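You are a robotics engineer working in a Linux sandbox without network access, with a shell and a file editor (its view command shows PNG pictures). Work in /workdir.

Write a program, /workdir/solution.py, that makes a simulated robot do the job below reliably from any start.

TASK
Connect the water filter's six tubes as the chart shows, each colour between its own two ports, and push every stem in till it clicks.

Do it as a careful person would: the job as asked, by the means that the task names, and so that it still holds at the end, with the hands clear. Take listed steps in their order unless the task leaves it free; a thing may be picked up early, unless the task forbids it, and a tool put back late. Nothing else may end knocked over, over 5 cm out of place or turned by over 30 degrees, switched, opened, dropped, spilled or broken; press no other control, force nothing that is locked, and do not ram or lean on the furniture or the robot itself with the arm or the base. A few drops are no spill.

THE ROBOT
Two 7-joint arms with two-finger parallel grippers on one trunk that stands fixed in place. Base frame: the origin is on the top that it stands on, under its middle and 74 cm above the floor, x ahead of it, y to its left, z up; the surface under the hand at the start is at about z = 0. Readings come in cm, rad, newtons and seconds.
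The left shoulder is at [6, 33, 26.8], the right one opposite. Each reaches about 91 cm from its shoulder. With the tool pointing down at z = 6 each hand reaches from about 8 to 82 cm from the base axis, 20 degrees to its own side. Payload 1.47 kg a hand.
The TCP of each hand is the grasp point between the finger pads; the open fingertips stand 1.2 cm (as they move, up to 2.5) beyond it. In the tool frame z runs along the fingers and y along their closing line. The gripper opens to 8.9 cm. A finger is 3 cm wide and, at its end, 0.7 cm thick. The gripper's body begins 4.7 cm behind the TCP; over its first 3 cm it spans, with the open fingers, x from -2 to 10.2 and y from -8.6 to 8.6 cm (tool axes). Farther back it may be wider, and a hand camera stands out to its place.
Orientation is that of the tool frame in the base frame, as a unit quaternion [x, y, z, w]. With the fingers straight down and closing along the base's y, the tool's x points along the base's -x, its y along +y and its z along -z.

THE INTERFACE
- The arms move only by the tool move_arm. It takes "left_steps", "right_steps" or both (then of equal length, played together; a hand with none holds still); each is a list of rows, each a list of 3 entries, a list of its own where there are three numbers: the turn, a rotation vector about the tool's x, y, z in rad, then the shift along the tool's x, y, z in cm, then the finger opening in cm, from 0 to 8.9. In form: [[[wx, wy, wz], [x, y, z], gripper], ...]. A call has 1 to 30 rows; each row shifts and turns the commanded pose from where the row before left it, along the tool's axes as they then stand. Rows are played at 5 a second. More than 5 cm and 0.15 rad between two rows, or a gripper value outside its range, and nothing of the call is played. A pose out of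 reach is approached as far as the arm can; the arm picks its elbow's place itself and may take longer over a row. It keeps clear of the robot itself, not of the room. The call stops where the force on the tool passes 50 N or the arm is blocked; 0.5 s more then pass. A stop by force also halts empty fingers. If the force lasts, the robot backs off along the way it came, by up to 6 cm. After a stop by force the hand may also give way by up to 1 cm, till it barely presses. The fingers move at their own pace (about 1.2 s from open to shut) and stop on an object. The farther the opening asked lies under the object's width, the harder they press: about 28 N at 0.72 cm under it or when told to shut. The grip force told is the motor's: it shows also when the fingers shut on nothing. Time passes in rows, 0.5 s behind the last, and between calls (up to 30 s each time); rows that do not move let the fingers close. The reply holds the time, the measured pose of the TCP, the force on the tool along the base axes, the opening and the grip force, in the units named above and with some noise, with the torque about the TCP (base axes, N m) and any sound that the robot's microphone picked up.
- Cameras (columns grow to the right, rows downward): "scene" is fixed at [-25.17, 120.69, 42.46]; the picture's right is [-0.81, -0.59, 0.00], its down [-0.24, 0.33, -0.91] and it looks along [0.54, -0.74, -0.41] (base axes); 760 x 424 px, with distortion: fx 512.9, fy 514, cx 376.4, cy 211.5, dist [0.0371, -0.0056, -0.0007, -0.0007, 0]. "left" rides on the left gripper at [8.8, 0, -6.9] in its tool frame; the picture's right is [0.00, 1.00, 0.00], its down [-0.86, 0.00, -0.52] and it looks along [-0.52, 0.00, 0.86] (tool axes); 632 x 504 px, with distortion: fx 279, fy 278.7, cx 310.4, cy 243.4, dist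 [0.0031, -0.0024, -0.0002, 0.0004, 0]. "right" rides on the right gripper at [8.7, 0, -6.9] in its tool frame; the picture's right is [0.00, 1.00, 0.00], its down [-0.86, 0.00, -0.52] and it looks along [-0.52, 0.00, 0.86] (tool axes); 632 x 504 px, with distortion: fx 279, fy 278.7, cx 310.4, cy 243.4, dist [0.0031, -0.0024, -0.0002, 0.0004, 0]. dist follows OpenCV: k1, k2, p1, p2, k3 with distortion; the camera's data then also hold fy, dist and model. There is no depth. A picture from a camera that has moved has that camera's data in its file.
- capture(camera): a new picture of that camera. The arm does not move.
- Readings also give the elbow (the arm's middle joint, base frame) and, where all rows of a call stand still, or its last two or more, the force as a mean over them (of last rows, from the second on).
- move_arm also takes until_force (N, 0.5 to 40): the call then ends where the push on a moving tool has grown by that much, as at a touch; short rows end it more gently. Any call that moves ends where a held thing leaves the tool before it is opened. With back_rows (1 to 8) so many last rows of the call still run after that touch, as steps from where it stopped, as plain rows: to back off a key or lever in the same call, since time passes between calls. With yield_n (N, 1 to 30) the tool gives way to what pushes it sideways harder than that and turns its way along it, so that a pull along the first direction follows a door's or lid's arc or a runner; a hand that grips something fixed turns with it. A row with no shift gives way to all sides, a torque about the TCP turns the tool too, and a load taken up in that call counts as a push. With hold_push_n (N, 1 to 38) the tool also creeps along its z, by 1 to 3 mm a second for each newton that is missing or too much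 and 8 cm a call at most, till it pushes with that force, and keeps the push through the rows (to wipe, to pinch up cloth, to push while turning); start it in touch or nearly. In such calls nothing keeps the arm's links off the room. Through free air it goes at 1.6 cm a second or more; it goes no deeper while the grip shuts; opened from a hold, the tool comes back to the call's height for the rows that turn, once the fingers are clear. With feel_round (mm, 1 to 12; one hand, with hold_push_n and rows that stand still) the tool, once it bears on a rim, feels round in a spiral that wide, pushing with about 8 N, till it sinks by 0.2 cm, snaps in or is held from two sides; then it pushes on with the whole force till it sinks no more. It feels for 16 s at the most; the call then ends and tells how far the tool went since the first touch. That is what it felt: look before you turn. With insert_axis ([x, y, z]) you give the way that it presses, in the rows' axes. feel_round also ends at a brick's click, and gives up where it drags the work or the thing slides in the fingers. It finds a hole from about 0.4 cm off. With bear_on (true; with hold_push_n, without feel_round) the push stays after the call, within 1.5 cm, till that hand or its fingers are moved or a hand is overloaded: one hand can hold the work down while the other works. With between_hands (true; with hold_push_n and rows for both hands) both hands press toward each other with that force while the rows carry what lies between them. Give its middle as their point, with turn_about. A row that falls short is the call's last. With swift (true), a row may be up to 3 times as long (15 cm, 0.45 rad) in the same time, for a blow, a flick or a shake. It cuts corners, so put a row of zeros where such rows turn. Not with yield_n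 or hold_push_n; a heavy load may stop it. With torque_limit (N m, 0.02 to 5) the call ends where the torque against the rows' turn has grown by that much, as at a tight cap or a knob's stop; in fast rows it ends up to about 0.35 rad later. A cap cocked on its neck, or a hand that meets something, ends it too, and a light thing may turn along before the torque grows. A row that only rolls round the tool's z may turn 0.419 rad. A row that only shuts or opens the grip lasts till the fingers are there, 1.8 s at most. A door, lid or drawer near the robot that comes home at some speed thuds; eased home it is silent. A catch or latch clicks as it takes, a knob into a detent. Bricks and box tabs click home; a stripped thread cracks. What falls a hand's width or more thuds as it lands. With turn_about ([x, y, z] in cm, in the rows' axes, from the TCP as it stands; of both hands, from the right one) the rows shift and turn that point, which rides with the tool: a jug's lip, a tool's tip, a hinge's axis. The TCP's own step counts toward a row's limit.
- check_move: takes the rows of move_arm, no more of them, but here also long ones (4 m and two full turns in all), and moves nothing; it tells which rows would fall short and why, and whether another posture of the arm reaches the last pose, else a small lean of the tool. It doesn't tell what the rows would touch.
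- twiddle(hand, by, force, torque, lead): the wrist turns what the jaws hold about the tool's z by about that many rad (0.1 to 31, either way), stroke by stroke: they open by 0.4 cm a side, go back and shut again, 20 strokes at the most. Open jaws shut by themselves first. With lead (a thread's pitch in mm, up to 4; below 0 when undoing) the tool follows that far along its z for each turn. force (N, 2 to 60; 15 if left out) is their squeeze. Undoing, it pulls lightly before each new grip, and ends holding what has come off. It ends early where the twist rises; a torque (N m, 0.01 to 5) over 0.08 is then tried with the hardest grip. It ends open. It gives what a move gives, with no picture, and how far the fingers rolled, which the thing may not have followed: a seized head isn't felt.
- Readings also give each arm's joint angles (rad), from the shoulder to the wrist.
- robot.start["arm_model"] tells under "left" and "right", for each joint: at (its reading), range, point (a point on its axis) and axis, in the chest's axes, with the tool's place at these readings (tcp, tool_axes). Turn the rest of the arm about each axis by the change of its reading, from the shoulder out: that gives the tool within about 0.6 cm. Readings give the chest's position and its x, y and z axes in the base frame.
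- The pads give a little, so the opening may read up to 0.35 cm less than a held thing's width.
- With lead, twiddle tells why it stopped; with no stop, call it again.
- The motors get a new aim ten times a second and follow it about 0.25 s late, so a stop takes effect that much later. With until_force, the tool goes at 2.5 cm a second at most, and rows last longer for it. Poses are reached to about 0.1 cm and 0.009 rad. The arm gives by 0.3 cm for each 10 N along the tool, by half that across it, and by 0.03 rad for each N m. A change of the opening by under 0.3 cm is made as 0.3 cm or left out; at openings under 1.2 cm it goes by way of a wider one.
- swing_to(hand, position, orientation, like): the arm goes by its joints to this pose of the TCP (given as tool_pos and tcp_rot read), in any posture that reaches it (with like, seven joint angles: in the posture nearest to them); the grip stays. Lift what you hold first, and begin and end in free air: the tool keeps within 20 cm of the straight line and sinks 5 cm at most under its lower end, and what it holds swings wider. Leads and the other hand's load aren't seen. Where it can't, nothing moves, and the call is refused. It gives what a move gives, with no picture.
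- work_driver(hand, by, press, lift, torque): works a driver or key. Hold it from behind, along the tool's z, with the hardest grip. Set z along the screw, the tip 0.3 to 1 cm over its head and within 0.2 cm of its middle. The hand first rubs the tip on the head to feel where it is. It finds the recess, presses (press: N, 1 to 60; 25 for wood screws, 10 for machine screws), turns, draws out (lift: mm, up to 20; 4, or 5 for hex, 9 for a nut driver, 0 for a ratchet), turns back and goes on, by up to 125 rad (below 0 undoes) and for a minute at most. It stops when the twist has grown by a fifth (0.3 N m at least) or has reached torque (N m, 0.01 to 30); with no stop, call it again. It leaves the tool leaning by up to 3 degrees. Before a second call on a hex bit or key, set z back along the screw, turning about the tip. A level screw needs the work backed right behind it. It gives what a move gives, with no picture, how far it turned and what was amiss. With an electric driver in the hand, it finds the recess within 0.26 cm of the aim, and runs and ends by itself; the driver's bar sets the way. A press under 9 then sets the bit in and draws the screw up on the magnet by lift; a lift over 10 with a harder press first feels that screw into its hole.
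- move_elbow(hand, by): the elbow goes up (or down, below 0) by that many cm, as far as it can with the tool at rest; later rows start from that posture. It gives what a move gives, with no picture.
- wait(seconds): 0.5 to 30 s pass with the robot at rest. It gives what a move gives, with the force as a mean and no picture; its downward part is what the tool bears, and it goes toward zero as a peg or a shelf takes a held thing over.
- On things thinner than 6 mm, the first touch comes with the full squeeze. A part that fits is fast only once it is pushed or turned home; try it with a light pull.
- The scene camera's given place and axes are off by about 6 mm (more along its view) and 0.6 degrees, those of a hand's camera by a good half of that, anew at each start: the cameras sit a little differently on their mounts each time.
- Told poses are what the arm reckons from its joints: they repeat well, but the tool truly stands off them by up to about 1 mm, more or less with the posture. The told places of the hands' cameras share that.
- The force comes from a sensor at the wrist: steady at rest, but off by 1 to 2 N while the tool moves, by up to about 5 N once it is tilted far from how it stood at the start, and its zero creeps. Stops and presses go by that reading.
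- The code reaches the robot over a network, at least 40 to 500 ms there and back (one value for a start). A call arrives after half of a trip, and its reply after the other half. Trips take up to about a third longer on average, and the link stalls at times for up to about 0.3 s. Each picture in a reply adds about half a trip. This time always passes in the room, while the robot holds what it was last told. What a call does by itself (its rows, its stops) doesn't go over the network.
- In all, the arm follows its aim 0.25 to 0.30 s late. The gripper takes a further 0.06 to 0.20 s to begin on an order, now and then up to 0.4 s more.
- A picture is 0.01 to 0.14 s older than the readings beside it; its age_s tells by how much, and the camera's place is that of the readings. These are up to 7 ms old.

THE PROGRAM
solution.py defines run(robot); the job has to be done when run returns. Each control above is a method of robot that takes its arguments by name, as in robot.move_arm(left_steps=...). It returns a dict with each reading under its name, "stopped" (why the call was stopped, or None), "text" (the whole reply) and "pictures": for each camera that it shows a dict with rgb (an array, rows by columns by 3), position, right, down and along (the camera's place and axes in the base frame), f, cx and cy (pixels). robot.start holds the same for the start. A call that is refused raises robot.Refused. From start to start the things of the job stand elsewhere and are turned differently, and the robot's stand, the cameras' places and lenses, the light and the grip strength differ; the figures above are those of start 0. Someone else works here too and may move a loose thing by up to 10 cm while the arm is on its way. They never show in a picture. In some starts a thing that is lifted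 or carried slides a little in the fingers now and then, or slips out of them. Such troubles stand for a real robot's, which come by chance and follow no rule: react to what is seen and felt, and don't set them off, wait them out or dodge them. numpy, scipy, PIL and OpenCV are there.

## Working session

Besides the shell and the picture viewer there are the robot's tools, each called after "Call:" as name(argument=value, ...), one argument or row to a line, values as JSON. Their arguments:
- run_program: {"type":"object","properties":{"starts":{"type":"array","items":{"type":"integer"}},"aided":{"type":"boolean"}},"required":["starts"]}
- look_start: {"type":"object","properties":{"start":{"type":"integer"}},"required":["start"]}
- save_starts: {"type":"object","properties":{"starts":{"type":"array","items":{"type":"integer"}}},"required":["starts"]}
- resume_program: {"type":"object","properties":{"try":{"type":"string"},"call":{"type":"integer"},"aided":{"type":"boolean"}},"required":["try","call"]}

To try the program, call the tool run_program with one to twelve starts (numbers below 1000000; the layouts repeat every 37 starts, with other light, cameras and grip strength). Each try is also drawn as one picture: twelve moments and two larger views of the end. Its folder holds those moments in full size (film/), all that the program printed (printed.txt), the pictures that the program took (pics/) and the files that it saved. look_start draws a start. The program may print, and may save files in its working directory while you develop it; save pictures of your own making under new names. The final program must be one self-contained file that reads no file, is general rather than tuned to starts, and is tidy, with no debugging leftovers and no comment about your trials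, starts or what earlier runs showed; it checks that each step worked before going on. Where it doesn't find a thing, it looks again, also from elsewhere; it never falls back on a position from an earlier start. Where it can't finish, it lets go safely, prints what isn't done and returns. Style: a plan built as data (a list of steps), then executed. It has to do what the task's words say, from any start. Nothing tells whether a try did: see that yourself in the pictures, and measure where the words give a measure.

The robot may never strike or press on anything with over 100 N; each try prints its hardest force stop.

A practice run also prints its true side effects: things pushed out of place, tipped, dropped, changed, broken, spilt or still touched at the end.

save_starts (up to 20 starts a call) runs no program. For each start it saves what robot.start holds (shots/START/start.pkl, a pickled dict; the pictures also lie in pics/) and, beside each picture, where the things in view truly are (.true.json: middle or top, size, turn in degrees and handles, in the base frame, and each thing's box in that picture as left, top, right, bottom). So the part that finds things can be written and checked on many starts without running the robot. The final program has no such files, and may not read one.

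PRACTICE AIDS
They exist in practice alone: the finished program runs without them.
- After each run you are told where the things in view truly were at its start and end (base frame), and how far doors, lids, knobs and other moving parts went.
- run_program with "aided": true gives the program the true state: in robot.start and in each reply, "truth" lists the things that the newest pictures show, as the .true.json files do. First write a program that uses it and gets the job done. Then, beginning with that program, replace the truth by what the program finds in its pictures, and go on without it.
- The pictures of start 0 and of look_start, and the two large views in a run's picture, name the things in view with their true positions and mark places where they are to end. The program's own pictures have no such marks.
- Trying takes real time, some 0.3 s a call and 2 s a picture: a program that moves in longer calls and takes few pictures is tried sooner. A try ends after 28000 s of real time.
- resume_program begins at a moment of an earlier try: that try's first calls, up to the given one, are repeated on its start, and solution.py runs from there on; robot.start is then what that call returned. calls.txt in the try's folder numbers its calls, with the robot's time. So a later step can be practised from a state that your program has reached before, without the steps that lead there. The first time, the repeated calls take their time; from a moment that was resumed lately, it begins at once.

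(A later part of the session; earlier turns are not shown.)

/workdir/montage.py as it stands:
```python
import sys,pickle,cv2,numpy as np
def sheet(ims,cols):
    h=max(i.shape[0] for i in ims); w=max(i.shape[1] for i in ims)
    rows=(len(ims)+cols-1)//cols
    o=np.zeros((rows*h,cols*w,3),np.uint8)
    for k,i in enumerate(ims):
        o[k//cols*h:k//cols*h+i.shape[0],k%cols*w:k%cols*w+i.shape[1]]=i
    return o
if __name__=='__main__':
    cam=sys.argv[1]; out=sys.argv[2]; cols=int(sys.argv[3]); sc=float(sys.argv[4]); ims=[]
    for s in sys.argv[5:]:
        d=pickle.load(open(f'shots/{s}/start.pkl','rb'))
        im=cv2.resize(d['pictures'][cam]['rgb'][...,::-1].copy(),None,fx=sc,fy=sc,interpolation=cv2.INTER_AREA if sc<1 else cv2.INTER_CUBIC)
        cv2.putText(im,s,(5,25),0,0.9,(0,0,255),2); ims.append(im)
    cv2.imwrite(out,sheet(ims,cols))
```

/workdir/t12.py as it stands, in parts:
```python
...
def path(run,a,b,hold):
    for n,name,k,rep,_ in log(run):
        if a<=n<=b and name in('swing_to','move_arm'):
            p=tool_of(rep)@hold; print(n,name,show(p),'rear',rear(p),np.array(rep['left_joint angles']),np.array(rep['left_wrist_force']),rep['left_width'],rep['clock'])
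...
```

View /workdir/v/end026.png

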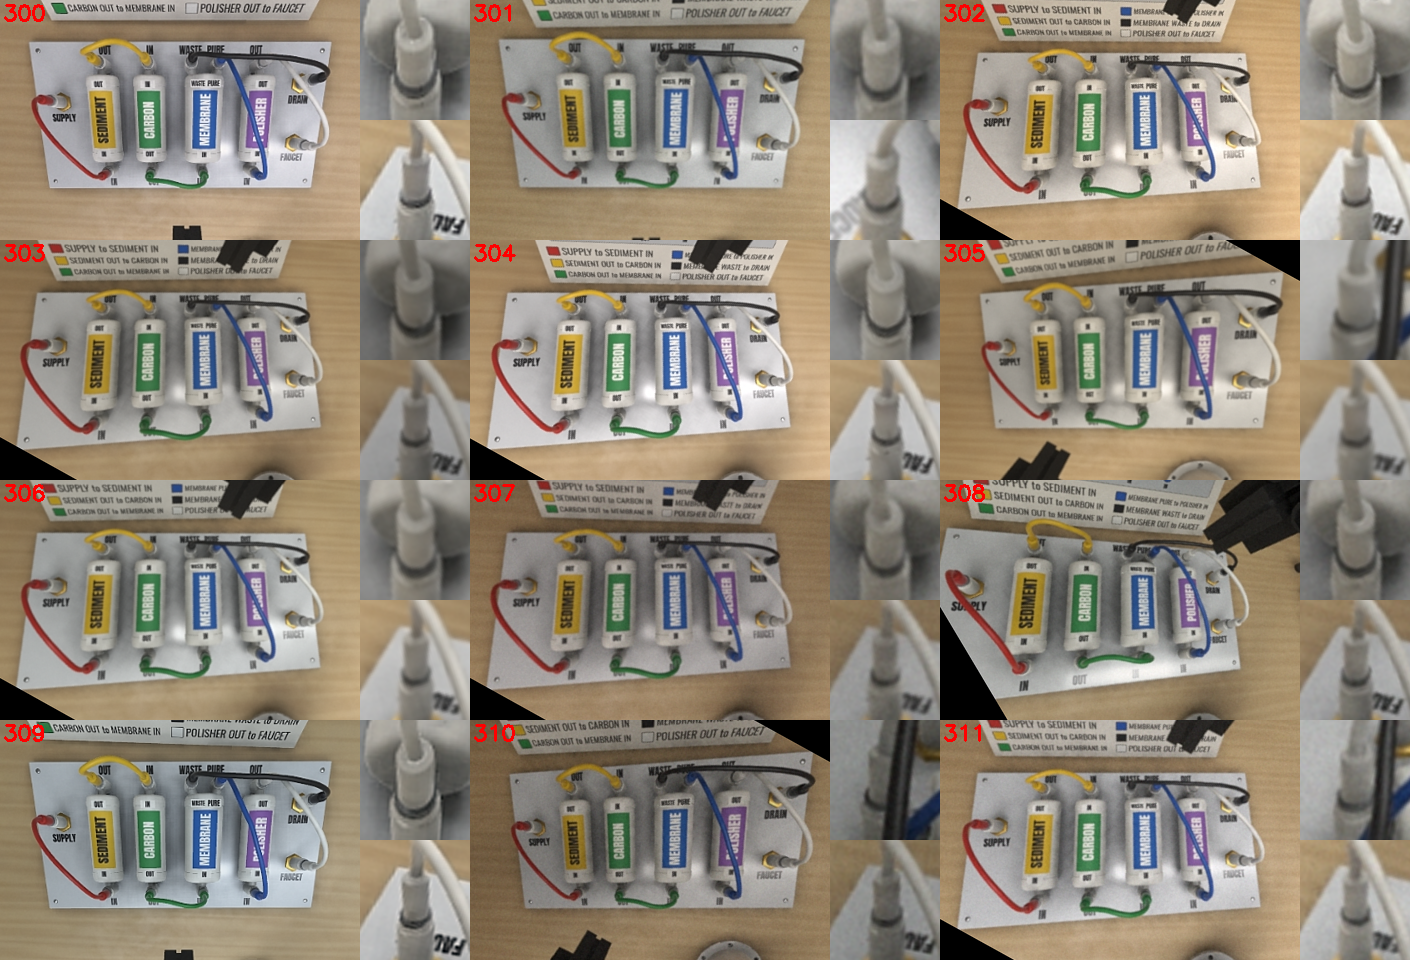

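Call:
run_program(
  starts=[312,313,314,315,316,317,318,319,320,321,322,323],
  aided=false,
)

```text
start 312: the program ran to its end; ended at 1178 s after 710 calls; force stops 0; side effects: none; picture: runs/027_start312/film.png
truly, at the start (base frame, cm): red tube middle [24.1, 82.9, 0.4]; red stem plug middle [11.5, 84.2, 0.7], turned 84.0 degrees; red stem plug middle [36.7, 81.6, 0.7], turned 84.0 degrees; yellow tube middle [23.6, 7.7, 0.5]; yellow stem plug middle [34.2, 9.1, 0.7], turned 97.0 degrees; green tube middle [38.5, 86.1, 0.5]; green stem plug middle [28.0, 88.2, 0.7], turned 79.0 degrees; green stem plug middle [49.0, 84.0, 0.7], turned 79.0 degrees; blue tube middle [41.1, 18.0, 1.0]; blue stem plug middle [28.4, 10.7, 0.7], turned 118.0 degrees; blue stem plug middle [53.8, 25.4, 0.7], turned 121.0 degrees; black tube middle [29.4, 76.9, 0.4]; black stem plug middle [14.8, 77.8, 0.7], turned 87.0 degrees; black stem plug middle [44.1, 76.0, 0.7], turned 87.0 degrees; white tube middle [25.1, 17.3, 0.5]; white stem plug middle [37.8, 17.1, 0.7], turned 89.0 degrees
truly, at the end (base frame, cm): red tube middle [28.4, 64.2, 12.9]; red stem plug middle [34.2, 68.5, 6.8], turned -18.0 degrees; red stem plug middle [22.6, 60.5, 6.8], turned -119.0 degrees; yellow tube middle [39.8, 57.4, 12.6]; yellow stem plug middle [39.8, 53.0, 6.8], turned -168.0 degrees; yellow stem plug middle [39.8, 60.5, 6.8], turned -167.0 degrees; green tube middle [22.6, 48.5, 12.5]; green stem plug middle [22.6, 53.0, 6.8], turned 168.0 degrees; green stem plug middle [22.6, 44.2, 6.8], turned -151.0 degrees; blue tube middle [31.2, 38.8, 13.2]; blue stem plug middle [22.6, 35.4, 6.8], turned 140.0 degrees; blue stem plug middle [39.8, 42.1, 6.8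], turned 150.0 degrees; black tube middle [38.4, 37.0, 13.1]; black stem plug middle [39.8, 46.3, 6.8], turned -17.0 degrees; black stem plug middle [37.2, 27.5, 6.8], turned -9.0 degrees; white tube middle [33.5, 31.2, 12.7]
plug_in white faucet polisher out - the plug is not where it was
plug_in white faucet polisher out - the plug is not where it was
plug_in white faucet polisher out - the plug is not where it was
All twelve stems have clicked home.

start 313: the program ran to its end; ended at 3609 s after 1913 calls; force stops 0; side effects: none; picture: runs/027_start313/film.png
truly, at the start (base frame, cm): red tube middle [24.0, 84.5, 0.6]; red stem plug middle [11.5, 81.8, 0.7], turned 102.0 degrees; red stem plug middle [36.3, 87.2, 1.4], turned 101.0 degrees; yellow tube middle [35.8, 8.0, 0.5]; yellow stem plug middle [25.3, 9.7, 0.7], turned 81.0 degrees; yellow stem plug middle [46.4, 6.3, 0.7], turned 81.0 degrees; green tube middle [33.0, 87.4, 0.5]; green stem plug middle [22.5, 89.7, 0.7], turned 78.0 degrees; green stem plug middle [43.5, 85.3, 0.7], turned 78.0 degrees; blue tube middle [28.1, 17.7, 0.8]; blue stem plug middle [13.7, 20.3, 0.7], turned 82.0 degrees; blue stem plug middle [42.4, 14.1, 0.7], turned 73.0 degrees; black tube middle [31.4, 79.0, 0.4]; black stem plug middle [16.8, 77.6, 0.7], turned 96.0 degrees; black stem plug middle [46.1, 80.3, 0.7], turned 95.0 degrees; white tube middle [38.9, 18.2, 0.4]
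truly, at the end (base frame, cm): red tube middle [28.8, 63.9, 12.4]; red stem plug middle [34.2, 68.5, 6.8], turned 59.0 degrees; red stem plug middle [22.6, 60.5, 6.8], turned -119.0 degrees; yellow tube middle [40.2, 57.0, 12.3]; yellow stem plug middle [39.8, 53.0, 6.8], turned -169.0 degrees; yellow stem plug middle [39.8, 60.5, 6.8], turned -172.0 degrees; green tube middle [22.7, 48.6, 12.5]; green stem plug middle [22.6, 53.0, 6.8], turned 162.0 degrees; green stem plug middle [22.6, 44.2, 6.8], turned -141.0 degrees; blue tube middle [31.2, 39.1, 13.1]; blue stem plug middle [39.8, 42.1, 6.8], turned -137.0 degrees; blue stem plug middle [22.6, 35.4, 6.8], turned 13.0 degrees; black tube middle [38.4, 36.9, 13.1]; black stem plug middle [37.2, 27.5, 6.8], turned 180.0 degrees; black stem plug middle [39.8, 46.3, 6.8], turned 153.0 degrees; white tube middle [40.0, 34.3, 1.9]
plug_in white polisher out faucet - the stem did not click
plug_in white polisher out faucet - there is no room for the fingers
plug_in white polisher out faucet - the tube is not in the fingers as it should be
plug_in white polisher out faucet - the tube is not in the fingers as it should be
plug_in white faucet polisher out - the tube is not in the fingers as it should be
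plug_in white faucet polisher out - the plug is not where it was
plug_in white faucet polisher out - the plug is not where it was
plug_in white faucet polisher out - there is no room for the fingers
plug_in white polisher out faucet - the tube is not in the fingers as it should be
plug_in white polisher out faucet - the tube is not in the fingers as it should be
plug_in white polisher out faucet - the plug is not where it was
plug_in white polisher out faucet - there is no way to take the tube
plug_in white faucet polisher out - the tube is not in the fingers as it should be
plug_in white faucet polisher out - the tube is not in the fingers as it should be
plug_in white faucet polisher out - the plug is not where it was
plug_in white faucet polisher out - the tube is not in the fingers as it should be
plug_in white polisher out faucet - the tube is not in the fingers as it should be
plug_in white polisher out faucet - the plug is not where it was
plug_in white polisher out faucet - there is no way to take the tube
plug_in white polisher out faucet - there is no way to take the tube
plug_in white faucet polisher out - the plug is not where it was
plug_in white faucet polisher out - the tube is not seen
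plug_in white faucet polisher out - there is no way to take the tube
plug_in white faucet polisher out - the plug is not where it was
Not done: the white tube is not plugged into polisher out.
Not done: the white tube is not plugged into faucet.

start 314: the program ran to its end; ended at 1152 s after 664 calls; force stops 0; side effects: none; picture: runs/027_start314/film.png
truly, at the start (base frame, cm): red tube middle [21.8, 78.6, 0.4]; red stem plug middle [9.5, 75.5, 0.7], turned 104.0 degrees; red stem plug middle [34.1, 81.7, 0.7], turned 104.0 degrees; yellow tube middle [25.9, 9.2, 0.5]; yellow stem plug middle [15.2, 9.7, 0.7], turned 88.0 degrees; yellow stem plug middle [36.6, 8.8, 0.7], turned 88.0 degrees; green tube middle [25.3, 84.9, 0.5]; green stem plug middle [15.2, 81.2, 0.7], turned 110.0 degrees; green stem plug middle [35.3, 88.6, 0.7], turned 110.0 degrees; blue tube middle [29.1, 20.7, 0.4]; blue stem plug middle [14.4, 21.8, 0.7], turned 86.0 degrees; blue stem plug middle [43.7, 19.6, 0.7], turned 86.0 degrees; black tube middle [37.8, 77.6, 0.4]; black stem plug middle [23.2, 76.0, 0.7], turned 96.0 degrees; black stem plug middle [52.4, 79.2, 0.7], turned 96.0 degrees; white tube middle [41.0, 12.7, 0.4]
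truly, at the end (base frame, cm): red tube middle [28.4, 64.2, 12.9]; red stem plug middle [22.6, 60.5, 6.8], turned 60.0 degrees; red stem plug middle [34.2, 68.5, 6.8], turned 159.0 degrees; yellow tube middle [39.8, 57.2, 12.7]; yellow stem plug middle [39.8, 53.0, 6.8], turned -166.0 degrees; yellow stem plug middle [39.8, 60.5, 6.8], turned -172.0 degrees; green tube middle [22.7, 48.6, 12.5]; green stem plug middle [22.6, 53.0, 6.8], turned 169.0 degrees; green stem plug middle [22.6, 44.2, 6.8], turned -152.0 degrees; blue tube middle [31.2, 38.8, 13.3]; blue stem plug middle [39.8, 42.1, 6.8], turned -31.0 degrees; blue stem plug middle [22.6, 35.4, 6.8], turned -28.0 degrees; black tube middle [38.5, 36.9, 13.1]; black stem plug middle [39.8, 46.3, 6.8], turned -15.0 degrees; black stem plug middle [37.2, 27.5, 6.8], turned -8.0 degrees; white tube middle [33.5, 31.2, 12.7]
plug_in blue membrane pure polisher in - there is no room for the fingers
All twelve stems have clicked home.

start 315: the program ran to its end; ended at 1086 s after 656 calls; force stops 0; side effects: none; picture: runs/027_start315/film.png
truly, at the start (base frame, cm): red tube middle [23.5, 79.2, 0.8]; red stem plug middle [11.4, 82.9, 0.7], turned 75.0 degrees; red stem plug middle [35.3, 74.4, 0.7], turned 62.0 degrees; yellow tube middle [28.3, 8.5, 0.5]; yellow stem plug middle [38.9, 9.6, 0.7], turned 96.0 degrees; green tube middle [29.9, 86.0, 0.5]; green stem plug middle [19.2, 85.5, 0.7], turned 93.0 degrees; green stem plug middle [40.6, 86.5, 0.7], turned 93.0 degrees; blue tube middle [29.7, 19.8, 0.4]; blue stem plug middle [15.0, 20.2, 0.7], turned 89.0 degrees; blue stem plug middle [44.4, 19.4, 0.7], turned 88.0 degrees; black tube middle [36.0, 79.5,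 0.4]; black stem plug middle [21.4, 78.2, 0.7], turned 96.0 degrees; black stem plug middle [50.7, 80.5, 0.7], turned 93.0 degrees; white tube middle [27.8, 13.0, 0.4]; white stem plug middle [40.5, 13.2, 0.7], turned 91.0 degrees
truly, at the end (base frame, cm): red tube middle [28.3, 64.4, 12.8]; red stem plug middle [34.2, 68.5, 6.8], turned 74.0 degrees; red stem plug middle [22.6, 60.5, 6.8], turned 146.0 degrees; yellow tube middle [39.8, 57.3, 12.7]; yellow stem plug middle [39.8, 53.1, 6.8], turned -166.0 degrees; yellow stem plug middle [39.8, 60.6, 6.8], turned -169.0 degrees; green tube middle [22.7, 48.6, 12.5]; green stem plug middle [22.6, 44.2, 6.8], turned 30.0 degrees; green stem plug middle [22.6, 53.0, 6.8], turned -15.0 degrees; blue tube middle [31.2, 38.8, 13.3]; blue stem plug middle [39.8, 42.1, 6.8], turned -31.0 degrees; blue stem plug middle [22.6, 35.4, 6.8], turned -1.0 degrees; black tube middle [38.5, 36.9, 13.1]; black stem plug middle [37.2, 27.5, 6.8], turned 153.0 degrees; black stem plug middle [39.8, 46.3, 6.8], turned 180.0 degrees; white tube middle [33.5, 31.3, 12.7]
All twelve stems have clicked home.

start 316: the program ran to its end; ended at 1124 s after 660 calls; force stops 0; side effects: none; picture: runs/027_start316/film.png
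truly, at the start (base frame, cm): red tube middle [37.0, 83.1, 0.4]; red stem plug middle [24.5, 80.9, 0.7], turned 99.0 degrees; red stem plug middle [49.5, 85.4, 0.7], turned 100.0 degrees; yellow tube middle [23.4, 8.3, 0.5]; yellow stem plug middle [33.9, 6.2, 0.7], turned 79.0 degrees; green tube middle [24.6, 85.8, 0.5]; green stem plug middle [14.1, 83.7, 0.7], turned 101.0 degrees; green stem plug middle [35.1, 88.0, 0.7], turned 102.0 degrees; blue tube middle [28.9, 20.2, 0.4]; blue stem plug middle [14.2, 20.2, 0.7], turned 90.0 degrees; blue stem plug middle [43.6, 20.2, 0.7], turned 90.0 degrees; black tube middle [27.3, 77.9, 0.4]; black stem plug middle [12.7, 79.0, 0.7], turned 86.0 degrees; black stem plug middle [42.0, 76.8, 0.7], turned 86.0 degrees; white tube middle [24.8, 15.8, 0.4]; white stem plug middle [37.5, 15.1, 0.7], turned 87.0 degrees
truly, at the end (base frame, cm): red tube middle [28.4, 64.3, 12.9]; red stem plug middle [34.2, 68.5, 6.8], turned -25.0 degrees; red stem plug middle [22.6, 60.5, 6.8], turned -119.0 degrees; yellow tube middle [39.8, 57.4, 12.6]; yellow stem plug middle [39.8, 53.1, 6.8], turned -168.0 degrees; yellow stem plug middle [39.8, 60.6, 6.8], turned -162.0 degrees; green tube middle [22.7, 48.6, 12.5]; green stem plug middle [22.6, 53.0, 6.8], turned 172.0 degrees; green stem plug middle [22.6, 44.2, 6.8], turned -151.0 degrees; blue tube middle [31.2, 38.7, 13.3]; blue stem plug middle [39.8, 42.1, 6.8], turned -31.0 degrees; blue stem plug middle [22.6, 35.4, 6.8], turned -29.0 degrees; black tube middle [38.5, 36.9, 13.1]; black stem plug middle [37.2, 27.5, 6.8], turned 167.0 degrees; black stem plug middle [39.8, 46.3, 6.8], turned 166.0 degrees; white tube middle [33.5, 31.3, 12.7]
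All twelve stems have clicked home.

start 317: the program ran to its end; ended at 1437 s after 872 calls; force stops 0; side effects: none; picture: runs/027_start317/film.png
truly, at the start (base frame, cm): red tube middle [43.0, 86.1, 0.9]; red stem plug middle [30.5, 87.5, 1.3], turned 80.0 degrees; red stem plug middle [55.7, 85.9, 0.7], turned 91.0 degrees; yellow tube middle [35.2, 7.9, 0.5]; yellow stem plug middle [24.6, 6.4, 0.7], turned 98.0 degrees; yellow stem plug middle [45.8, 9.4, 0.7], turned 98.0 degrees; green tube middle [34.2, 87.9, 0.5]; green stem plug middle [23.6, 85.9, 0.7], turned 100.0 degrees; green stem plug middle [44.7, 89.8, 0.7], turned 100.0 degrees; blue tube middle [39.2, 20.0, 0.4]; blue stem plug middle [24.5, 20.2, 0.7], turned 89.0 degrees; blue stem plug middle [53.9, 19.8, 0.7], turned 89.0 degrees; black tube middle [28.0, 81.0, 0.5]; black stem plug middle [14.9, 74.4, 0.7], turned 115.0 degrees; black stem plug middle [40.8, 88.1, 1.3], turned 120.0 degrees; white tube middle [21.8, 17.0, 0.4]
truly, at the end (base frame, cm): red tube middle [28.4, 64.3, 12.9]; red stem plug middle [34.2, 68.5, 6.8], turned -29.0 degrees; red stem plug middle [22.6, 60.5, 6.8], turned -121.0 degrees; yellow tube middle [39.9, 57.1, 12.6]; yellow stem plug middle [39.8, 53.0, 6.8], turned -165.0 degrees; yellow stem plug middle [39.8, 60.5, 6.8], turned -178.0 degrees; green tube middle [22.7, 48.5, 12.5]; green stem plug middle [22.6, 53.0, 6.8], turned 159.0 degrees; green stem plug middle [22.6, 44.2, 6.8], turned -140.0 degrees; blue tube middle [31.1, 38.7, 13.2]; blue stem plug middle [39.8, 42.1, 6.8], turned -22.0 degrees; blue stem plug middle [22.6, 35.4, 6.8], turned -35.0 degrees; black tube middle [38.4, 37.0, 13.0]; black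 stem plug middle [39.8, 46.3, 6.8], turned -149.0 degrees; black stem plug middle [37.2, 27.6, 6.8], turned 136.0 degrees; white tube middle [33.5, 31.4, 12.8]
plug_in yellow carbon in sediment out - the tube is not in the fingers as it should be
plug_in black membrane waste drain - the bore was not found
All twelve stems have clicked home.

start 318: the program ran to its end; ended at 1250 s after 686 calls; force stops 0; side effects: none; picture: runs/027_start318/film.png
truly, at the start (base frame, cm): red tube middle [22.9, 79.0, 0.4]; red stem plug middle [10.2, 79.2, 0.7], turned 89.0 degrees; red stem plug middle [35.6, 78.9, 0.7], turned 90.0 degrees; yellow tube middle [25.9, 8.9, 0.5]; yellow stem plug middle [15.2, 8.0, 0.7], turned 94.0 degrees; yellow stem plug middle [36.6, 9.7, 0.7], turned 94.0 degrees; green tube middle [33.3, 84.4, 0.5]; green stem plug middle [22.6, 83.4, 0.7], turned 95.0 degrees; green stem plug middle [43.9, 85.3, 0.7], turned 95.0 degrees; blue tube middle [34.1, 21.3, 0.4]; blue stem plug middle [19.5, 19.9, 0.7], turned 95.0 degrees; blue stem plug middle [48.8, 22.6, 0.7], turned 95.0 degrees; black tube middle [27.9, 76.6, 0.4]; black stem plug middle [13.3, 74.8, 0.7], turned 97.0 degrees; black stem plug middle [42.5, 78.5, 0.7], turned 98.0 degrees; white tube middle [43.5, 14.9, 0.4]
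truly, at the end (base frame, cm): red tube middle [28.4, 64.3, 12.9]; red stem plug middle [34.2, 68.5, 6.8], turned -26.0 degrees; red stem plug middle [22.6, 60.5, 6.8], turned -119.0 degrees; yellow tube middle [39.8, 57.2, 12.7]; yellow stem plug middle [39.8, 53.0, 6.8], turned -169.0 degrees; yellow stem plug middle [39.8, 60.5, 6.8], turned -173.0 degrees; green tube middle [22.6, 48.5, 12.5]; green stem plug middle [22.6, 53.0, 6.8], turned 158.0 degrees; green stem plug middle [22.6, 44.2, 6.8], turned -146.0 degrees; blue tube middle [31.1, 38.8, 13.2]; blue stem plug middle [39.8, 42.1, 6.8], turned -34.0 degrees; blue stem plug middle [22.6, 35.4, 6.8], turned -8.0 degrees; black tube middle [38.5, 36.9, 13.1]; black stem plug middle [37.2, 27.5, 6.8], turned 168.0 degrees; black stem plug middle [39.8, 46.3, 6.8], turned 167.0 degrees; white tube middle [33.5, 31.3, 12.8]
All twelve stems have clicked home.

start 319: the program ran to its end; ended at 1473 s after 761 calls; force stops 0; side effects: none; picture: runs/027_start319/film.png
truly, at the start (base frame, cm): red tube middle [40.1, 80.3, 0.4]; red stem plug middle [27.5, 78.8, 0.7], turned 96.0 degrees; red stem plug middle [52.8, 81.7, 0.7], turned 96.0 degrees; yellow tube middle [37.8, 7.3, 0.5]; yellow stem plug middle [27.9, 11.4, 0.7], turned 68.0 degrees; yellow stem plug middle [47.7, 3.2, 0.7], turned 68.0 degrees; green tube middle [19.5, 82.5, 0.5]; green stem plug middle [9.5, 78.8, 0.7], turned 110.0 degrees; green stem plug middle [29.6, 86.2, 0.7], turned 110.0 degrees; blue tube middle [36.6, 19.9, 0.4]; blue stem plug middle [22.0, 18.2, 0.7], turned 96.0 degrees; blue stem plug middle [51.2, 21.5, 0.7], turned 96.0 degrees; black tube middle [38.0, 76.0, 0.4]; black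 stem plug middle [23.3, 75.5, 0.7], turned 92.0 degrees; black stem plug middle [52.7, 76.6, 0.7], turned 92.0 degrees; white tube middle [23.0, 15.9, 0.4]
truly, at the end (base frame, cm): red tube middle [28.4, 64.2, 12.9]; red stem plug middle [34.2, 68.5, 6.8], turned -21.0 degrees; red stem plug middle [22.6, 60.5, 6.8], turned -119.0 degrees; yellow tube middle [39.9, 57.1, 12.6]; yellow stem plug middle [39.8, 53.0, 6.8], turned -171.0 degrees; yellow stem plug middle [39.8, 60.5, 6.8], turned -160.0 degrees; green tube middle [22.6, 48.6, 12.5]; green stem plug middle [22.6, 44.2, 6.8], turned 27.0 degrees; green stem plug middle [22.6, 53.0, 6.8], turned -6.0 degrees; blue tube middle [31.1, 38.8, 13.2]; blue stem plug middle [39.7, 42.1, 6.8], turned -35.0 degrees; blue stem plug middle [22.6, 35.4, 6.8], turned -21.0 degrees; black tube middle [38.5, 36.9, 13.1]; black stem plug middle [37.2, 27.6, 6.8], turned -174.0 degrees; black stem plug middle [39.8, 46.3, 6.8], turned -174.0 degrees; white tube middle [33.5, 31.3, 12.7]
plug_in black membrane waste drain - the bore was not found
plug_in red sediment in supply - the tube is not in the fingers as it should be
All twelve stems have clicked home.

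start 320: the program ran to its end; ended at 1132 s after 653 calls; force stops 0; side effects: none; picture: runs/027_start320/film.png
truly, at the start (base frame, cm): red tube middle [37.2, 78.3, 0.9]; red stem plug middle [27.4, 86.3, 0.7], turned -129.0 degrees; red stem plug middle [47.8, 71.2, 0.7], turned -124.0 degrees; yellow tube middle [25.2, 10.1, 0.5]; yellow stem plug middle [35.9, 9.4, 0.7], turned 86.0 degrees; green tube middle [40.1, 86.8, 0.5]; green stem plug middle [29.6, 88.7, 0.7], turned 78.0 degrees; green stem plug middle [50.7, 85.4, 0.7], turned 84.0 degrees; blue tube middle [45.9, 19.5, 0.4]; blue stem plug middle [31.2, 20.0, 0.7], turned 88.0 degrees; blue stem plug middle [60.5, 19.0, 0.7], turned 88.0 degrees; black tube middle [30.5, 77.5, 0.4]; black stem plug middle [15.8, 77.0, 0.7], turned 94.0 degrees; black stem plug middle [45.2, 77.3, 0.7], turned 87.0 degrees; white tube middle [19.3, 18.4, 0.4]; white stem plug middle [31.3, 14.5, 0.7], turned 72.0 degrees
truly, at the end (base frame, cm): red tube middle [28.4, 64.3, 12.9]; red stem plug middle [34.2, 68.5, 6.8], turned 10.0 degrees; red stem plug middle [22.6, 60.5, 6.8], turned -81.0 degrees; yellow tube middle [39.8, 57.2, 12.7]; yellow stem plug middle [39.8, 53.0, 6.8], turned -166.0 degrees; yellow stem plug middle [39.8, 60.5, 6.8], turned -170.0 degrees; green tube middle [22.7, 48.6, 12.5]; green stem plug middle [22.6, 53.0, 6.8], turned 165.0 degrees; green stem plug middle [22.6, 44.2, 6.8], turned -155.0 degrees; blue tube middle [31.1, 38.7, 13.3]; blue stem plug middle [39.8, 42.1, 6.8], turned -28.0 degrees; blue stem plug middle [22.6, 35.4, 6.8], turned -29.0 degrees; black tube middle [38.5, 36.9, 13.1]; black stem plug middle [39.8, 46.3, 6.8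], turned -17.0 degrees; black stem plug middle [37.2, 27.5, 6.8], turned -8.0 degrees; white tube middle [33.5, 31.3, 12.8]
truly, parts that move: light switch rocker turns from -7 (shut) to 7 (open) degrees: 7 at the start, 7 to 7 on the way, 7 at the end
All twelve stems have clicked home.

start 321: the program ran to its end; ended at 1273 s after 672 calls; force stops 0; side effects: none; picture: runs/027_start321/film.png
truly, at the start (base frame, cm): red tube middle [24.9, 74.5, 0.5]; red stem plug middle [12.3, 72.5, 0.7], turned 100.0 degrees; red stem plug middle [37.5, 76.1, 0.7], turned 97.0 degrees; yellow tube middle [23.0, 7.2, 0.5]; yellow stem plug middle [33.4, 9.7, 0.7], turned 103.0 degrees; green tube middle [20.1, 84.4, 0.5]; green stem plug middle [10.7, 79.2, 0.7], turned 119.0 degrees; green stem plug middle [29.5, 89.5, 0.7], turned 118.0 degrees; blue tube middle [47.0, 21.2, 0.4]; blue stem plug middle [32.4, 20.0, 0.7], turned 95.0 degrees; blue stem plug middle [61.7, 22.5, 0.7], turned 95.0 degrees; black tube middle [33.6, 79.1, 0.4]; black stem plug middle [19.2, 76.1, 0.7], turned 100.0 degrees; black stem plug middle [47.8, 83.0, 0.7], turned 108.0 degrees; white tube middle [29.1, 18.2, 0.4]; white stem plug middle [16.4, 19.7, 0.7], turned 83.0 degrees
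truly, at the end (base frame, cm): red tube middle [28.4, 64.2, 12.9]; red stem plug middle [22.6, 60.5, 6.8], turned 61.0 degrees; red stem plug middle [34.1, 68.5, 6.8], turned -140.0 degrees; yellow tube middle [39.8, 57.3, 12.7]; yellow stem plug middle [39.8, 53.1, 6.8], turned -165.0 degrees; yellow stem plug middle [39.8, 60.6, 6.8], turned -169.0 degrees; green tube middle [22.7, 48.6, 12.5]; green stem plug middle [22.6, 53.0, 6.8], turned 160.0 degrees; green stem plug middle [22.6, 44.2, 6.8], turned -154.0 degrees; blue tube middle [31.1, 38.8, 13.2]; blue stem plug middle [39.7, 42.1, 6.8], turned -32.0 degrees; blue stem plug middle [22.6, 35.4, 6.8], turned -11.0 degrees; black tube middle [38.5, 36.9, 13.1]; black stem plug middle [37.2, 27.5, 6.8], turned 171.0 degrees; black stem plug middle [39.8, 46.3, 6.8], turned 162.0 degrees; white tube middle [33.5, 31.3, 12.7]
All twelve stems have clicked home.

start 322: the program ran to its end; ended at 1260 s after 725 calls; force stops 0; side effects: none; picture: runs/027_start322/film.png
truly, at the start (base frame, cm): red tube middle [26.4, 77.6, 0.4]; red stem plug middle [15.1, 71.7, 0.7], turned 119.0 degrees; red stem plug middle [37.7, 83.3, 0.7], turned 116.0 degrees; yellow tube middle [38.5, 6.7, 0.5]; yellow stem plug middle [27.9, 8.5, 0.7], turned 81.0 degrees; yellow stem plug middle [48.9, 4.5, 0.7], turned 77.0 degrees; green tube middle [18.4, 83.9, 0.5]; green stem plug middle [8.7, 79.4, 0.7], turned 114.0 degrees; green stem plug middle [28.0, 88.7, 0.7], turned 117.0 degrees; blue tube middle [33.0, 14.5, 0.8]; blue stem plug middle [20.1, 21.6, 0.7], turned 61.0 degrees; blue stem plug middle [45.6, 7.0, 0.7], turned 57.0 degrees; black tube middle [40.6, 76.2, 0.4]; black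 stem plug middle [25.9, 75.5, 0.7], turned 95.0 degrees; black stem plug middle [55.2, 76.0, 0.7], turned 88.0 degrees; white tube middle [33.3, 15.9, 0.4]
truly, at the end (base frame, cm): red tube middle [28.4, 64.3, 12.9]; red stem plug middle [34.2, 68.5, 6.8], turned -31.0 degrees; red stem plug middle [22.6, 60.5, 6.8], turned -120.0 degrees; yellow tube middle [39.9, 57.3, 12.6]; yellow stem plug middle [39.8, 53.0, 6.8], turned -173.0 degrees; yellow stem plug middle [39.8, 60.5, 6.8], turned -153.0 degrees; green tube middle [22.7, 48.5, 12.5]; green stem plug middle [22.6, 53.0, 6.8], turned 160.0 degrees; green stem plug middle [22.6, 44.2, 6.8], turned -151.0 degrees; blue tube middle [31.1, 38.6, 13.1]; blue stem plug middle [39.8, 42.1, 6.8], turned 104.0 degrees; blue stem plug middle [22.6, 35.4, 6.8], turned -177.0 degrees; black tube middle [38.5, 36.9, 13.1]; black stem plug middle [37.2, 27.5, 6.8], turned 164.0 degrees; black stem plug middle [39.8, 46.3, 6.8], turned 169.0 degrees; white tube middle [33.5, 31.2, 12.7]
plug_in white polisher out faucet - the tube is not in the fingers as it should be
plug_in red sediment in supply - the tube is not in the fingers as it should be
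All twelve stems have clicked home.

start 323: the program ran to its end; ended at 1088 s after 690 calls; force stops 0; side effects: none; picture: runs/027_start323/film.png
truly, at the start (base frame, cm): red tube middle [22.0, 77.7, 0.4]; red stem plug middle [9.4, 76.6, 0.7], turned 95.0 degrees; red stem plug middle [34.7, 78.9, 0.7], turned 95.0 degrees; yellow tube middle [30.1, 8.5, 0.5]; yellow stem plug middle [40.6, 10.7, 0.7], turned 102.0 degrees; green tube middle [37.9, 83.2, 0.5]; green stem plug middle [27.3, 83.8, 0.7], turned 87.0 degrees; green stem plug middle [48.6, 82.7, 0.7], turned 87.0 degrees; blue tube middle [34.1, 19.4, 0.4]; blue stem plug middle [48.8, 18.9, 0.7], turned 88.0 degrees; black tube middle [40.2, 74.3, 0.4]; black stem plug middle [25.7, 76.4, 0.7], turned 82.0 degrees; black stem plug middle [54.8, 72.2, 0.7], turned 82.0 degrees; white tube middle [37.0, 15.3, 0.4]; white stem plug middle [24.3, 15.8, 0.7], turned 88.0 degrees; white stem plug middle [49.7, 14.9, 0.7], turned 88.0 degrees
truly, at the end (base frame, cm): red tube middle [28.4, 64.2, 12.9]; red stem plug middle [22.6, 60.5, 6.8], turned 59.0 degrees; red stem plug middle [34.2, 68.5, 6.8], turned 164.0 degrees; yellow tube middle [39.8, 57.1, 12.7]; yellow stem plug middle [39.8, 60.5, 6.8], turned 14.0 degrees; yellow stem plug middle [39.8, 53.0, 6.8], turned 12.0 degrees; green tube middle [22.7, 48.6, 12.5]; green stem plug middle [22.6, 53.0, 6.8], turned 170.0 degrees; green stem plug middle [22.6, 44.2, 6.8], turned -152.0 degrees; blue tube middle [31.2, 38.8, 13.3]; blue stem plug middle [39.8, 42.1, 6.8], turned -43.0 degrees; blue stem plug middle [22.6, 35.4, 6.8], turned -3.0 degrees; black tube middle [38.7, 36.7, 13.0]; black stem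 plug middle [37.2, 27.5, 6.8], turned 95.0 degrees; black stem plug middle [39.8, 46.3, 6.8], turned -124.0 degrees; white tube middle [33.5, 31.4, 12.8]
plug_in blue membrane pure polisher in - the arm did not get through with the plug
All twelve stems have clicked home.
```

```bash
cd /workdir; R=runs/027_start313; sed -n 112,230p $R/calls.txt | awk '{printf "%s:%s:%s ", $1,$2,substr($4,1,4)}'; echo; ls $R/pics/*.png | sed 's/.*\///' | sort -n | head -50 | tr '\n' ' '; cat $R/pics/$(ls $R/pics | grep json | sed -n 20p) | head -c 700
```

```text
112:192.0:move 113:193.5:move 114:195.0:move 115:196.4:move 116:197.7:move 117:199.0:move 118:200.3:move 119:201.5:move 120:202.8:move 121:204.1:move 122:205.3:move 123:206.6:move 124:208.1:move 125:209.8:move 126:214.1:move 127:215.5:move 128:217.9:swin 129:219.1:wait 130:219.2:capt 131:221.4:swin 132:222.6:wait 133:222.7:capt 134:230.5:swin 135:232.1:move 136:233.3:wait 137:233.4:capt 138:235.4:move 139:237.1:move 140:238.6:move 141:241.7:move 142:244.3:swin 143:245.8:swin 144:247.2:swin 145:248.2:swin 146:249.4:wait 147:249.5:capt 148:250.8:wait 149:252.5:move 150:255.9:move 151:257.1:move 152:260.5:move 153:261.8:move 154:265.1:move 155:266.4:move 156:269.5:move 157:270.8:move 158:273.8:move 159:275.1:move 160:278.4:move 161:279.6:move 162:282.9:move 163:284.1:move 164:287.4:move 165:288.6:move 166:291.9:move 167:293.3:move 168:296.5:move 169:297.9:move 170:301.4:move 171:302.7:move 172:306.0:move 173:307.2:move 174:310.5:move 175:311.9:move 176:314.9:move 177:316.1:move 178:322.2:move 179:323.4:wait 180:324.8:move 181:326.3:move 182:327.8:move 183:329.2:move 184:330.7:move 185:332.2:move 186:333.5:move 187:335.5:move 188:336.9:move 189:338.4:move 190:340.1:move 191:341.6:move 192:342.8:move 193:343.7:move 194:346.0:move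 195:347.4:move 196:348.7:move 197:350.0:move 198:352.3:move 199:353.7:move 200:356.5:swin 201:357.6:wait 202:357.8:capt 203:360.1:swin 204:361.3:wait 205:361.4:capt 206:366.6:swin 207:367.8:wait 208:367.9:capt 209:374.7:swin 210:375.8:wait 211:376.0:capt 212:380.2:swin 213:381.3:wait 214:381.4:capt 215:386.1:swin 216:387.3:wait 217:387.4:capt 218:404.4:swin 219:405.6:wait 220:405.7:capt 221:408.4:swin 222:409.6:wait 223:409.7:capt 224:415.0:swin 225:416.1:wait 226:416.3:capt 227:427.6:swin 228:428.7:wait 229:428.9:capt 230:431.0:swin 
000_left.png 000_right.png 000_scene.png 007_left.png 010_left.png 013_left.png 017_left.png 021_left.png 024_left.png 028_left.png 031_left.png 035_left.png 039_left.png 044_left.png 056_left.png 093_left.png 097_left.png 101_left.png 103_left.png 110_left.png 156_left.png 160_left.png 165_left.png 176_left.png 237_left.png 241_left.png 244_left.png 247_left.png 251_left.png 254_left.png 258_left.png 261_left.png 264_left.png 268_left.png 271_left.png 274_left.png 278_left.png 281_left.png 284_left.png 290_left.png 295_left.png 298_left.png 301_left.png 305_left.png 308_left.png 311_left.png 314_left.png 317_left.png 321_left.png 324_left.png {"position": [6.72, 70.11, 66.08], "right": [0.8188, 0.5468, 0.1749], "down": [0.3626, -0.7287, 0.5809], "along": [0.4452, -0.4122, -0.7949], "f": 279.0, "cx": 310.4, "cy": 243.4, "fy": 278.7, "dist": [0.0031, -0.0024, -0.0002, 0.0004, 0], "model": "radial", "age_s": 0.094}
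```

View /workdir/runs/027_start313/film.png

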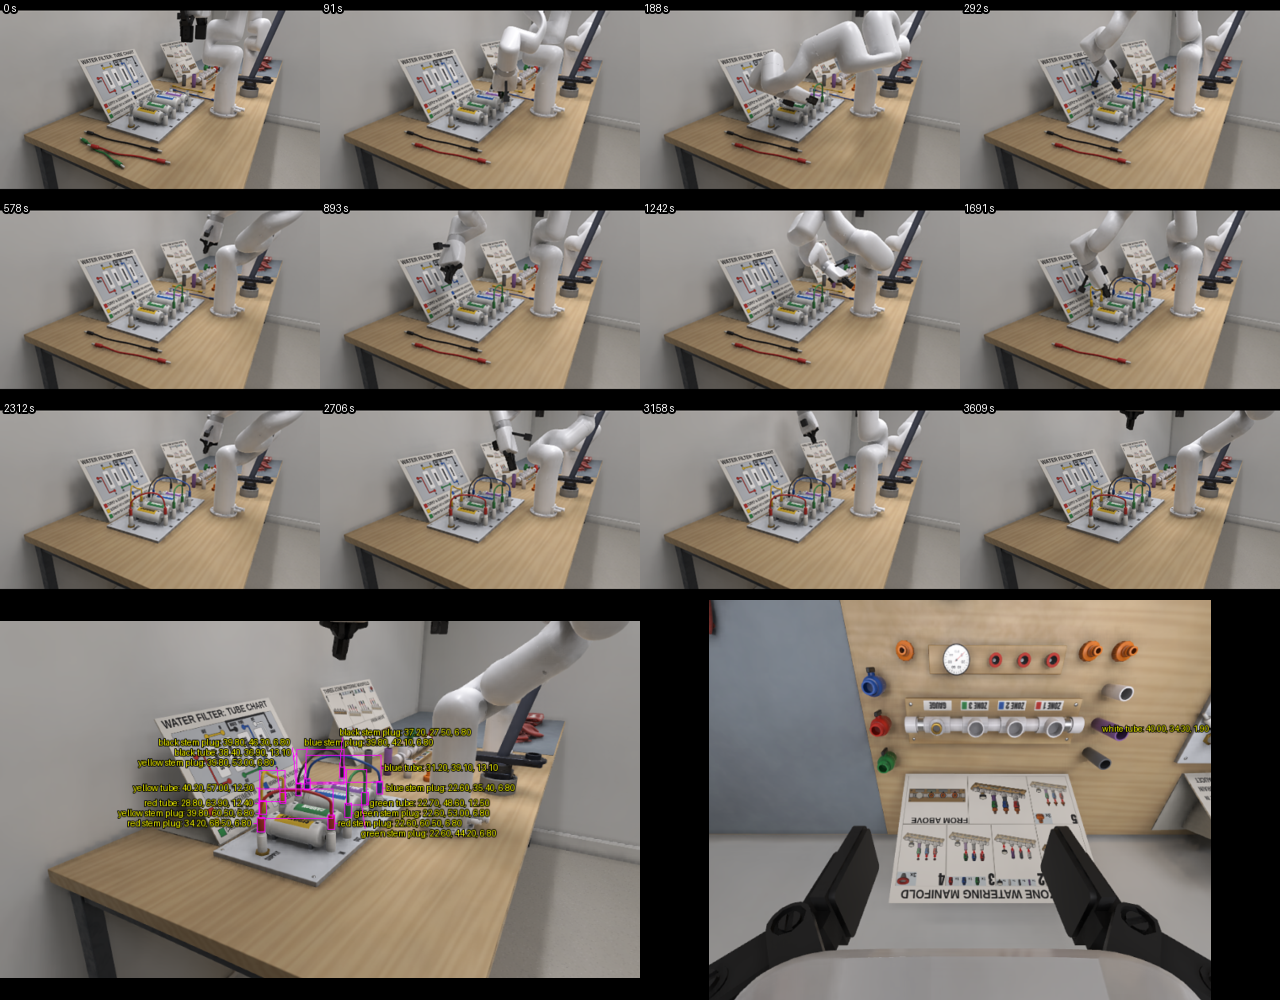

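```bash
cd /workdir; cat > sheetof.py <<'E'
import sys,cv2,numpy as np
from montage import sheet
out,cols,sc=sys.argv[1],int(sys.argv[2]),float(sys.argv[3]); ims=[]
for a in sys.argv[4:]:
    run,n=a.split(':')[:2]; im=cv2.imread(f'runs/{run}/pics/{int(n):03d}_left.png'); s=sc
    if a.count(':')>1:
        x,y,w,h=map(int,a.split(':')[2].split(',')); im=im[y:y+h,x:x+w]; s=sc*632/w
    im=cv2.resize(im,None,fx=s,fy=s,interpolation=cv2.INTER_CUBIC if s>1 else cv2.INTER_AREA); cv2.putText(im,run[-3:]+':'+n,(3,18),0,0.6,(0,0,255),2); ims.append(im)
cv2.imwrite(out,sheet(ims,cols))
E
R=027_start313; python3 sheetof.py v/a.png 3 0.75 $R:156 $R:165:190,180,250,200 $R:176:190,180,250,200 $R:237 $R:251 $R:254
```

```text
(no output)
```

View /workdir/v/a.png

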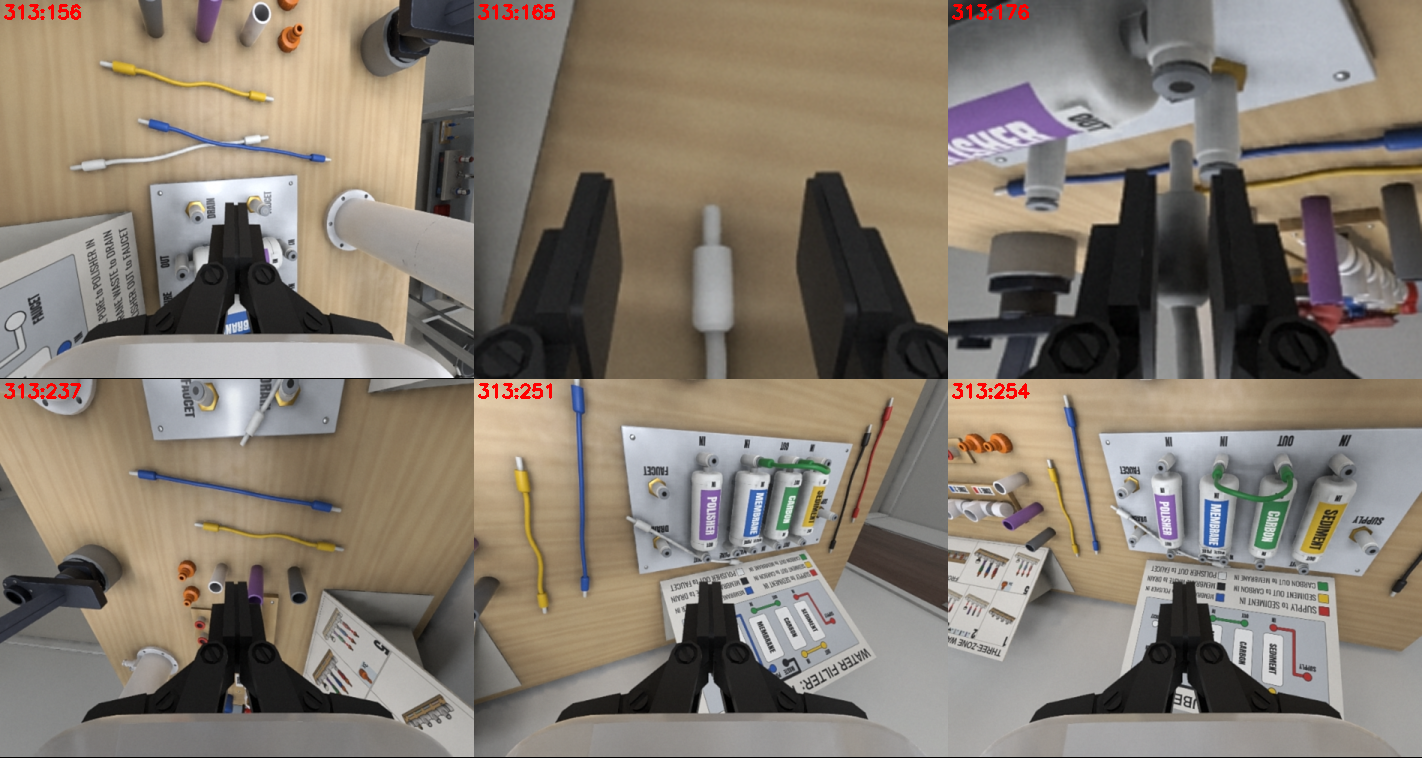

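```bash
cd /workdir; cat > t56.py <<'E'
import sys,glob,os
for run in sys.argv[1:]:
    C=[l.split() for l in open(f'runs/{run}/calls.txt')]; fs=sorted(int(os.path.basename(f).split('_')[0]) for f in glob.glob(f'runs/{run}/pics/*_left.png'))[1:]
    caps=[i for i,c in enumerate(C) if c[3]=='capture']; assert len(caps)==len(fs),(len(caps),len(fs))
    out=[]
    for k,i in enumerate(caps[:-1]):
        if C[i+1][3]=='wait' and C[i+2][3]=='move_arm':
            j=i+2; n=0
            while C[j][3]=='move_arm': j+=1; n+=1
            out.append(f'{fs[k-1]},{fs[k]}(call {C[i][0]}):{n//2}')
    print(run,*out)
E
python3 t56.py $(cd runs; ls -d 026_* 027_*) | cut -c1-260
```

```text
026_start300 44,57(call 46):1 169,180(call 148):1 280,291(call 250):2 390,400(call 353):1 498,508(call 456):1 545,564(call 510):1 596,607(call 551):1 647,666(call 609):1
026_start301 45,58(call 46):1 198,209(call 172):1 253,273(call 231):1 333,343(call 296):1 384,403(call 353):1 473,483(call 429):1 597,608(call 549):25 679,689(call 627):1 728,747(call 684):1 799,809(call 744):1 847,866(call 800):3
026_start302 44,56(call 46):4 167,178(call 146):1 273,284(call 243):1 332,352(call 307):1 404,414(call 366):1 510,520(call 467):1 555,575(call 520):1 602,612(call 556):1 652,671(call 613):1
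026_start303 44,56(call 46):1 154,166(call 136):1 292,303(call 262):5 355,375(call 329):1 427,438(call 389):1 521,532(call 479):1 574,594(call 539):1 624,634(call 578):1 674,693(call 635):3
026_start304 45,58(call 46):1 169,180(call 146):1 299,309(call 265):1 350,370(call 322):1 398,409(call 359):1 501,512(call 457):1 550,570(call 513):1 599,609(call 551):1 649,669(call 609):1
026_start305 44,56(call 46):4 173,186(call 153):1 278,289(call 247):4 336,356(call 310):1 410,420(call 371):1 510,521(call 467):1 559,579(call 523):1 612,622(call 565):1 663,682(call 623):1
026_start306 45,58(call 46):1 161,172(call 140):3 269,280(call 238):1 325,345(call 299):1 379,389(call 341):1 510,520(call 466):1 563,582(call 526):1 613,623(call 565):1 666,686(call 626):1
026_start307 44,57(call 46):1 159,170(call 140):1 284,295(call 254):5 352,372(call 326):1 426,436(call 387):1 530,540(call 487):1 585,604(call 549):1 657,667(call 610):1 709,728(call 669):1
026_start308 43,55(call 46):1 150,161(call 135):1 201,222(call 190):1 254,265(call 230):1 307,327(call 288):2 383,394(call 351):1 485,495(call 448):1 535,555(call 505):1 586,596(call 545):1 639,658(call 605):1
026_start309 43,55(call 46):5 170,181(call 151):1 225,245(call 210):1 280,293(call 253):1 331,350(call 307):1 382,393(call 347):1 493,504(call 453):1 570,590(call 536):1 620,630(call 575):1 670,689(call 632):1
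026_start310 43,55(call 46):3 161,172(call 142):1 289,299(call 259):1 342,361(call 317):2 395,406(call 359):1 501,511(call 460):1 547,566(call 513):1 597,608(call 553):1 649,669(call 612):1
026_start311 45,58(call 46):1 169,182(call 149):1 315,325(call 281):1 423,433(call 383):1 517,527(call 473):1 568,587(call 531):1 617,628(call 570):1 664,683(call 624):1
027_start312 44,56(call 46):4 163,174(call 144):1 326,337(call 294):1 376,396(call 350):1 448,458(call 409):1 553,563(call 510):1 602,622(call 567):1 654,664(call 608):1 705,725(call 667):1
027_start313 44,56(call 46):4 165,176(call 147):15 649,659(call 601):5 708,727(call 668):1 780,790(call 729):6 888,898(call 835):1 939,958(call 894):1 991,1001(call 936):8 1052,1071(call 1005):1
027_start314 45,58(call 46):1 160,173(call 140):1 217,237(call 198):1 304,315(call 270):1 356,376(call 327):1 402,413(call 362):1 508,518(call 463):1 560,579(call 522):2 614,624(call 565):1 664,684(call 623):1
027_start315 44,56(call 46):1 165,179(call 146):1 272,282(call 241):1 321,340(call 295):1 391,402(call 353):1 498,508(call 455):1 550,570(call 514):1 604,614(call 557):1 653,672(call 613):1
027_start316 45,58(call 46):1 160,171(call 141):1 263,274(call 235):1 317,337(call 294):1 387,397(call 351):1 499,509(call 458):1 550,569(call 516):1 604,615(call 560):1 657,677(call 620):1
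027_start317 93,104(call 85):1 205,216(call 183):1 314,325(call 284):8 386,406(call 361):2 476,486(call 438):1 610,620(call 567):25 693,703(call 647):5 755,774(call 716):6 818,829(call 769):2 870,889(call 828):1
027_start318 45,58(call 46):4 171,182(call 148):1 298,309(call 265):1 348,368(call 320):1 416,427(call 376):1 516,526(call 471):1 568,587(call 530):1 632,642(call 583):1 683,703(call 642):1
027_start319 45,58(call 46):4 170,182(call 150):1 278,289(call 248):1 329,349(call 305):1 401,412(call 364):1 511,521(call 469):25 592,603(call 547):1 709,719(call 660):1 762,781(call 720):1
027_start320 45,58(call 46):1 163,174(call 142):2 293,303(call 261):1 344,364(call 318):1 392,403(call 355):1 499,510(call 457):1 545,565(call 510):1 594,604(call 548):1 646,666(call 608):1
027_start321 45,58(call 46):1 165,176(call 143):1 295,306(call 262):1 345,365(call 318):1 422,433(call 382):1 523,534(call 479):1 575,594(call 537):1 623,633(call 575):1 670,690(call 630):1
027_start322 45,58(call 46):1 188,199(call 163):4 249,269(call 227):1 299,310(call 265):6 367,386(call 337):1 440,450(call 398):4 547,558(call 501):1 598,618(call 559):1 665,676(call 615):3 724,744(call 681):1
027_start323 44,56(call 46):1 159,172(call 141):1 309,320(call 271):1 362,382(call 329):1 413,424(call 369):1 540,550(call 490):1 587,606(call 544):1 634,644(call 581):1 685,704(call 639):1
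```

```bash
cd /workdir; Z=210,190,210,200; python3 sheetof.py v/a.png 5 0.44 026_start301:597:$Z 027_start317:610:$Z 027_start319:511:$Z 027_start316:499:$Z 027_start316:160:$Z  026_start301:608:$Z 027_start317:620:$Z 027_start319:521:$Z 027_start316:509:$Z 027_start316:171:$Z; python3 - <<'E'
import cv2,numpy as np
a=cv2.imread('/workdir/v/a.png'); cv2.imwrite('/workdir/v/a.png',(255*(a/255.)**0.6).astype(np.uint8))
E
```

```text
(no output)
```

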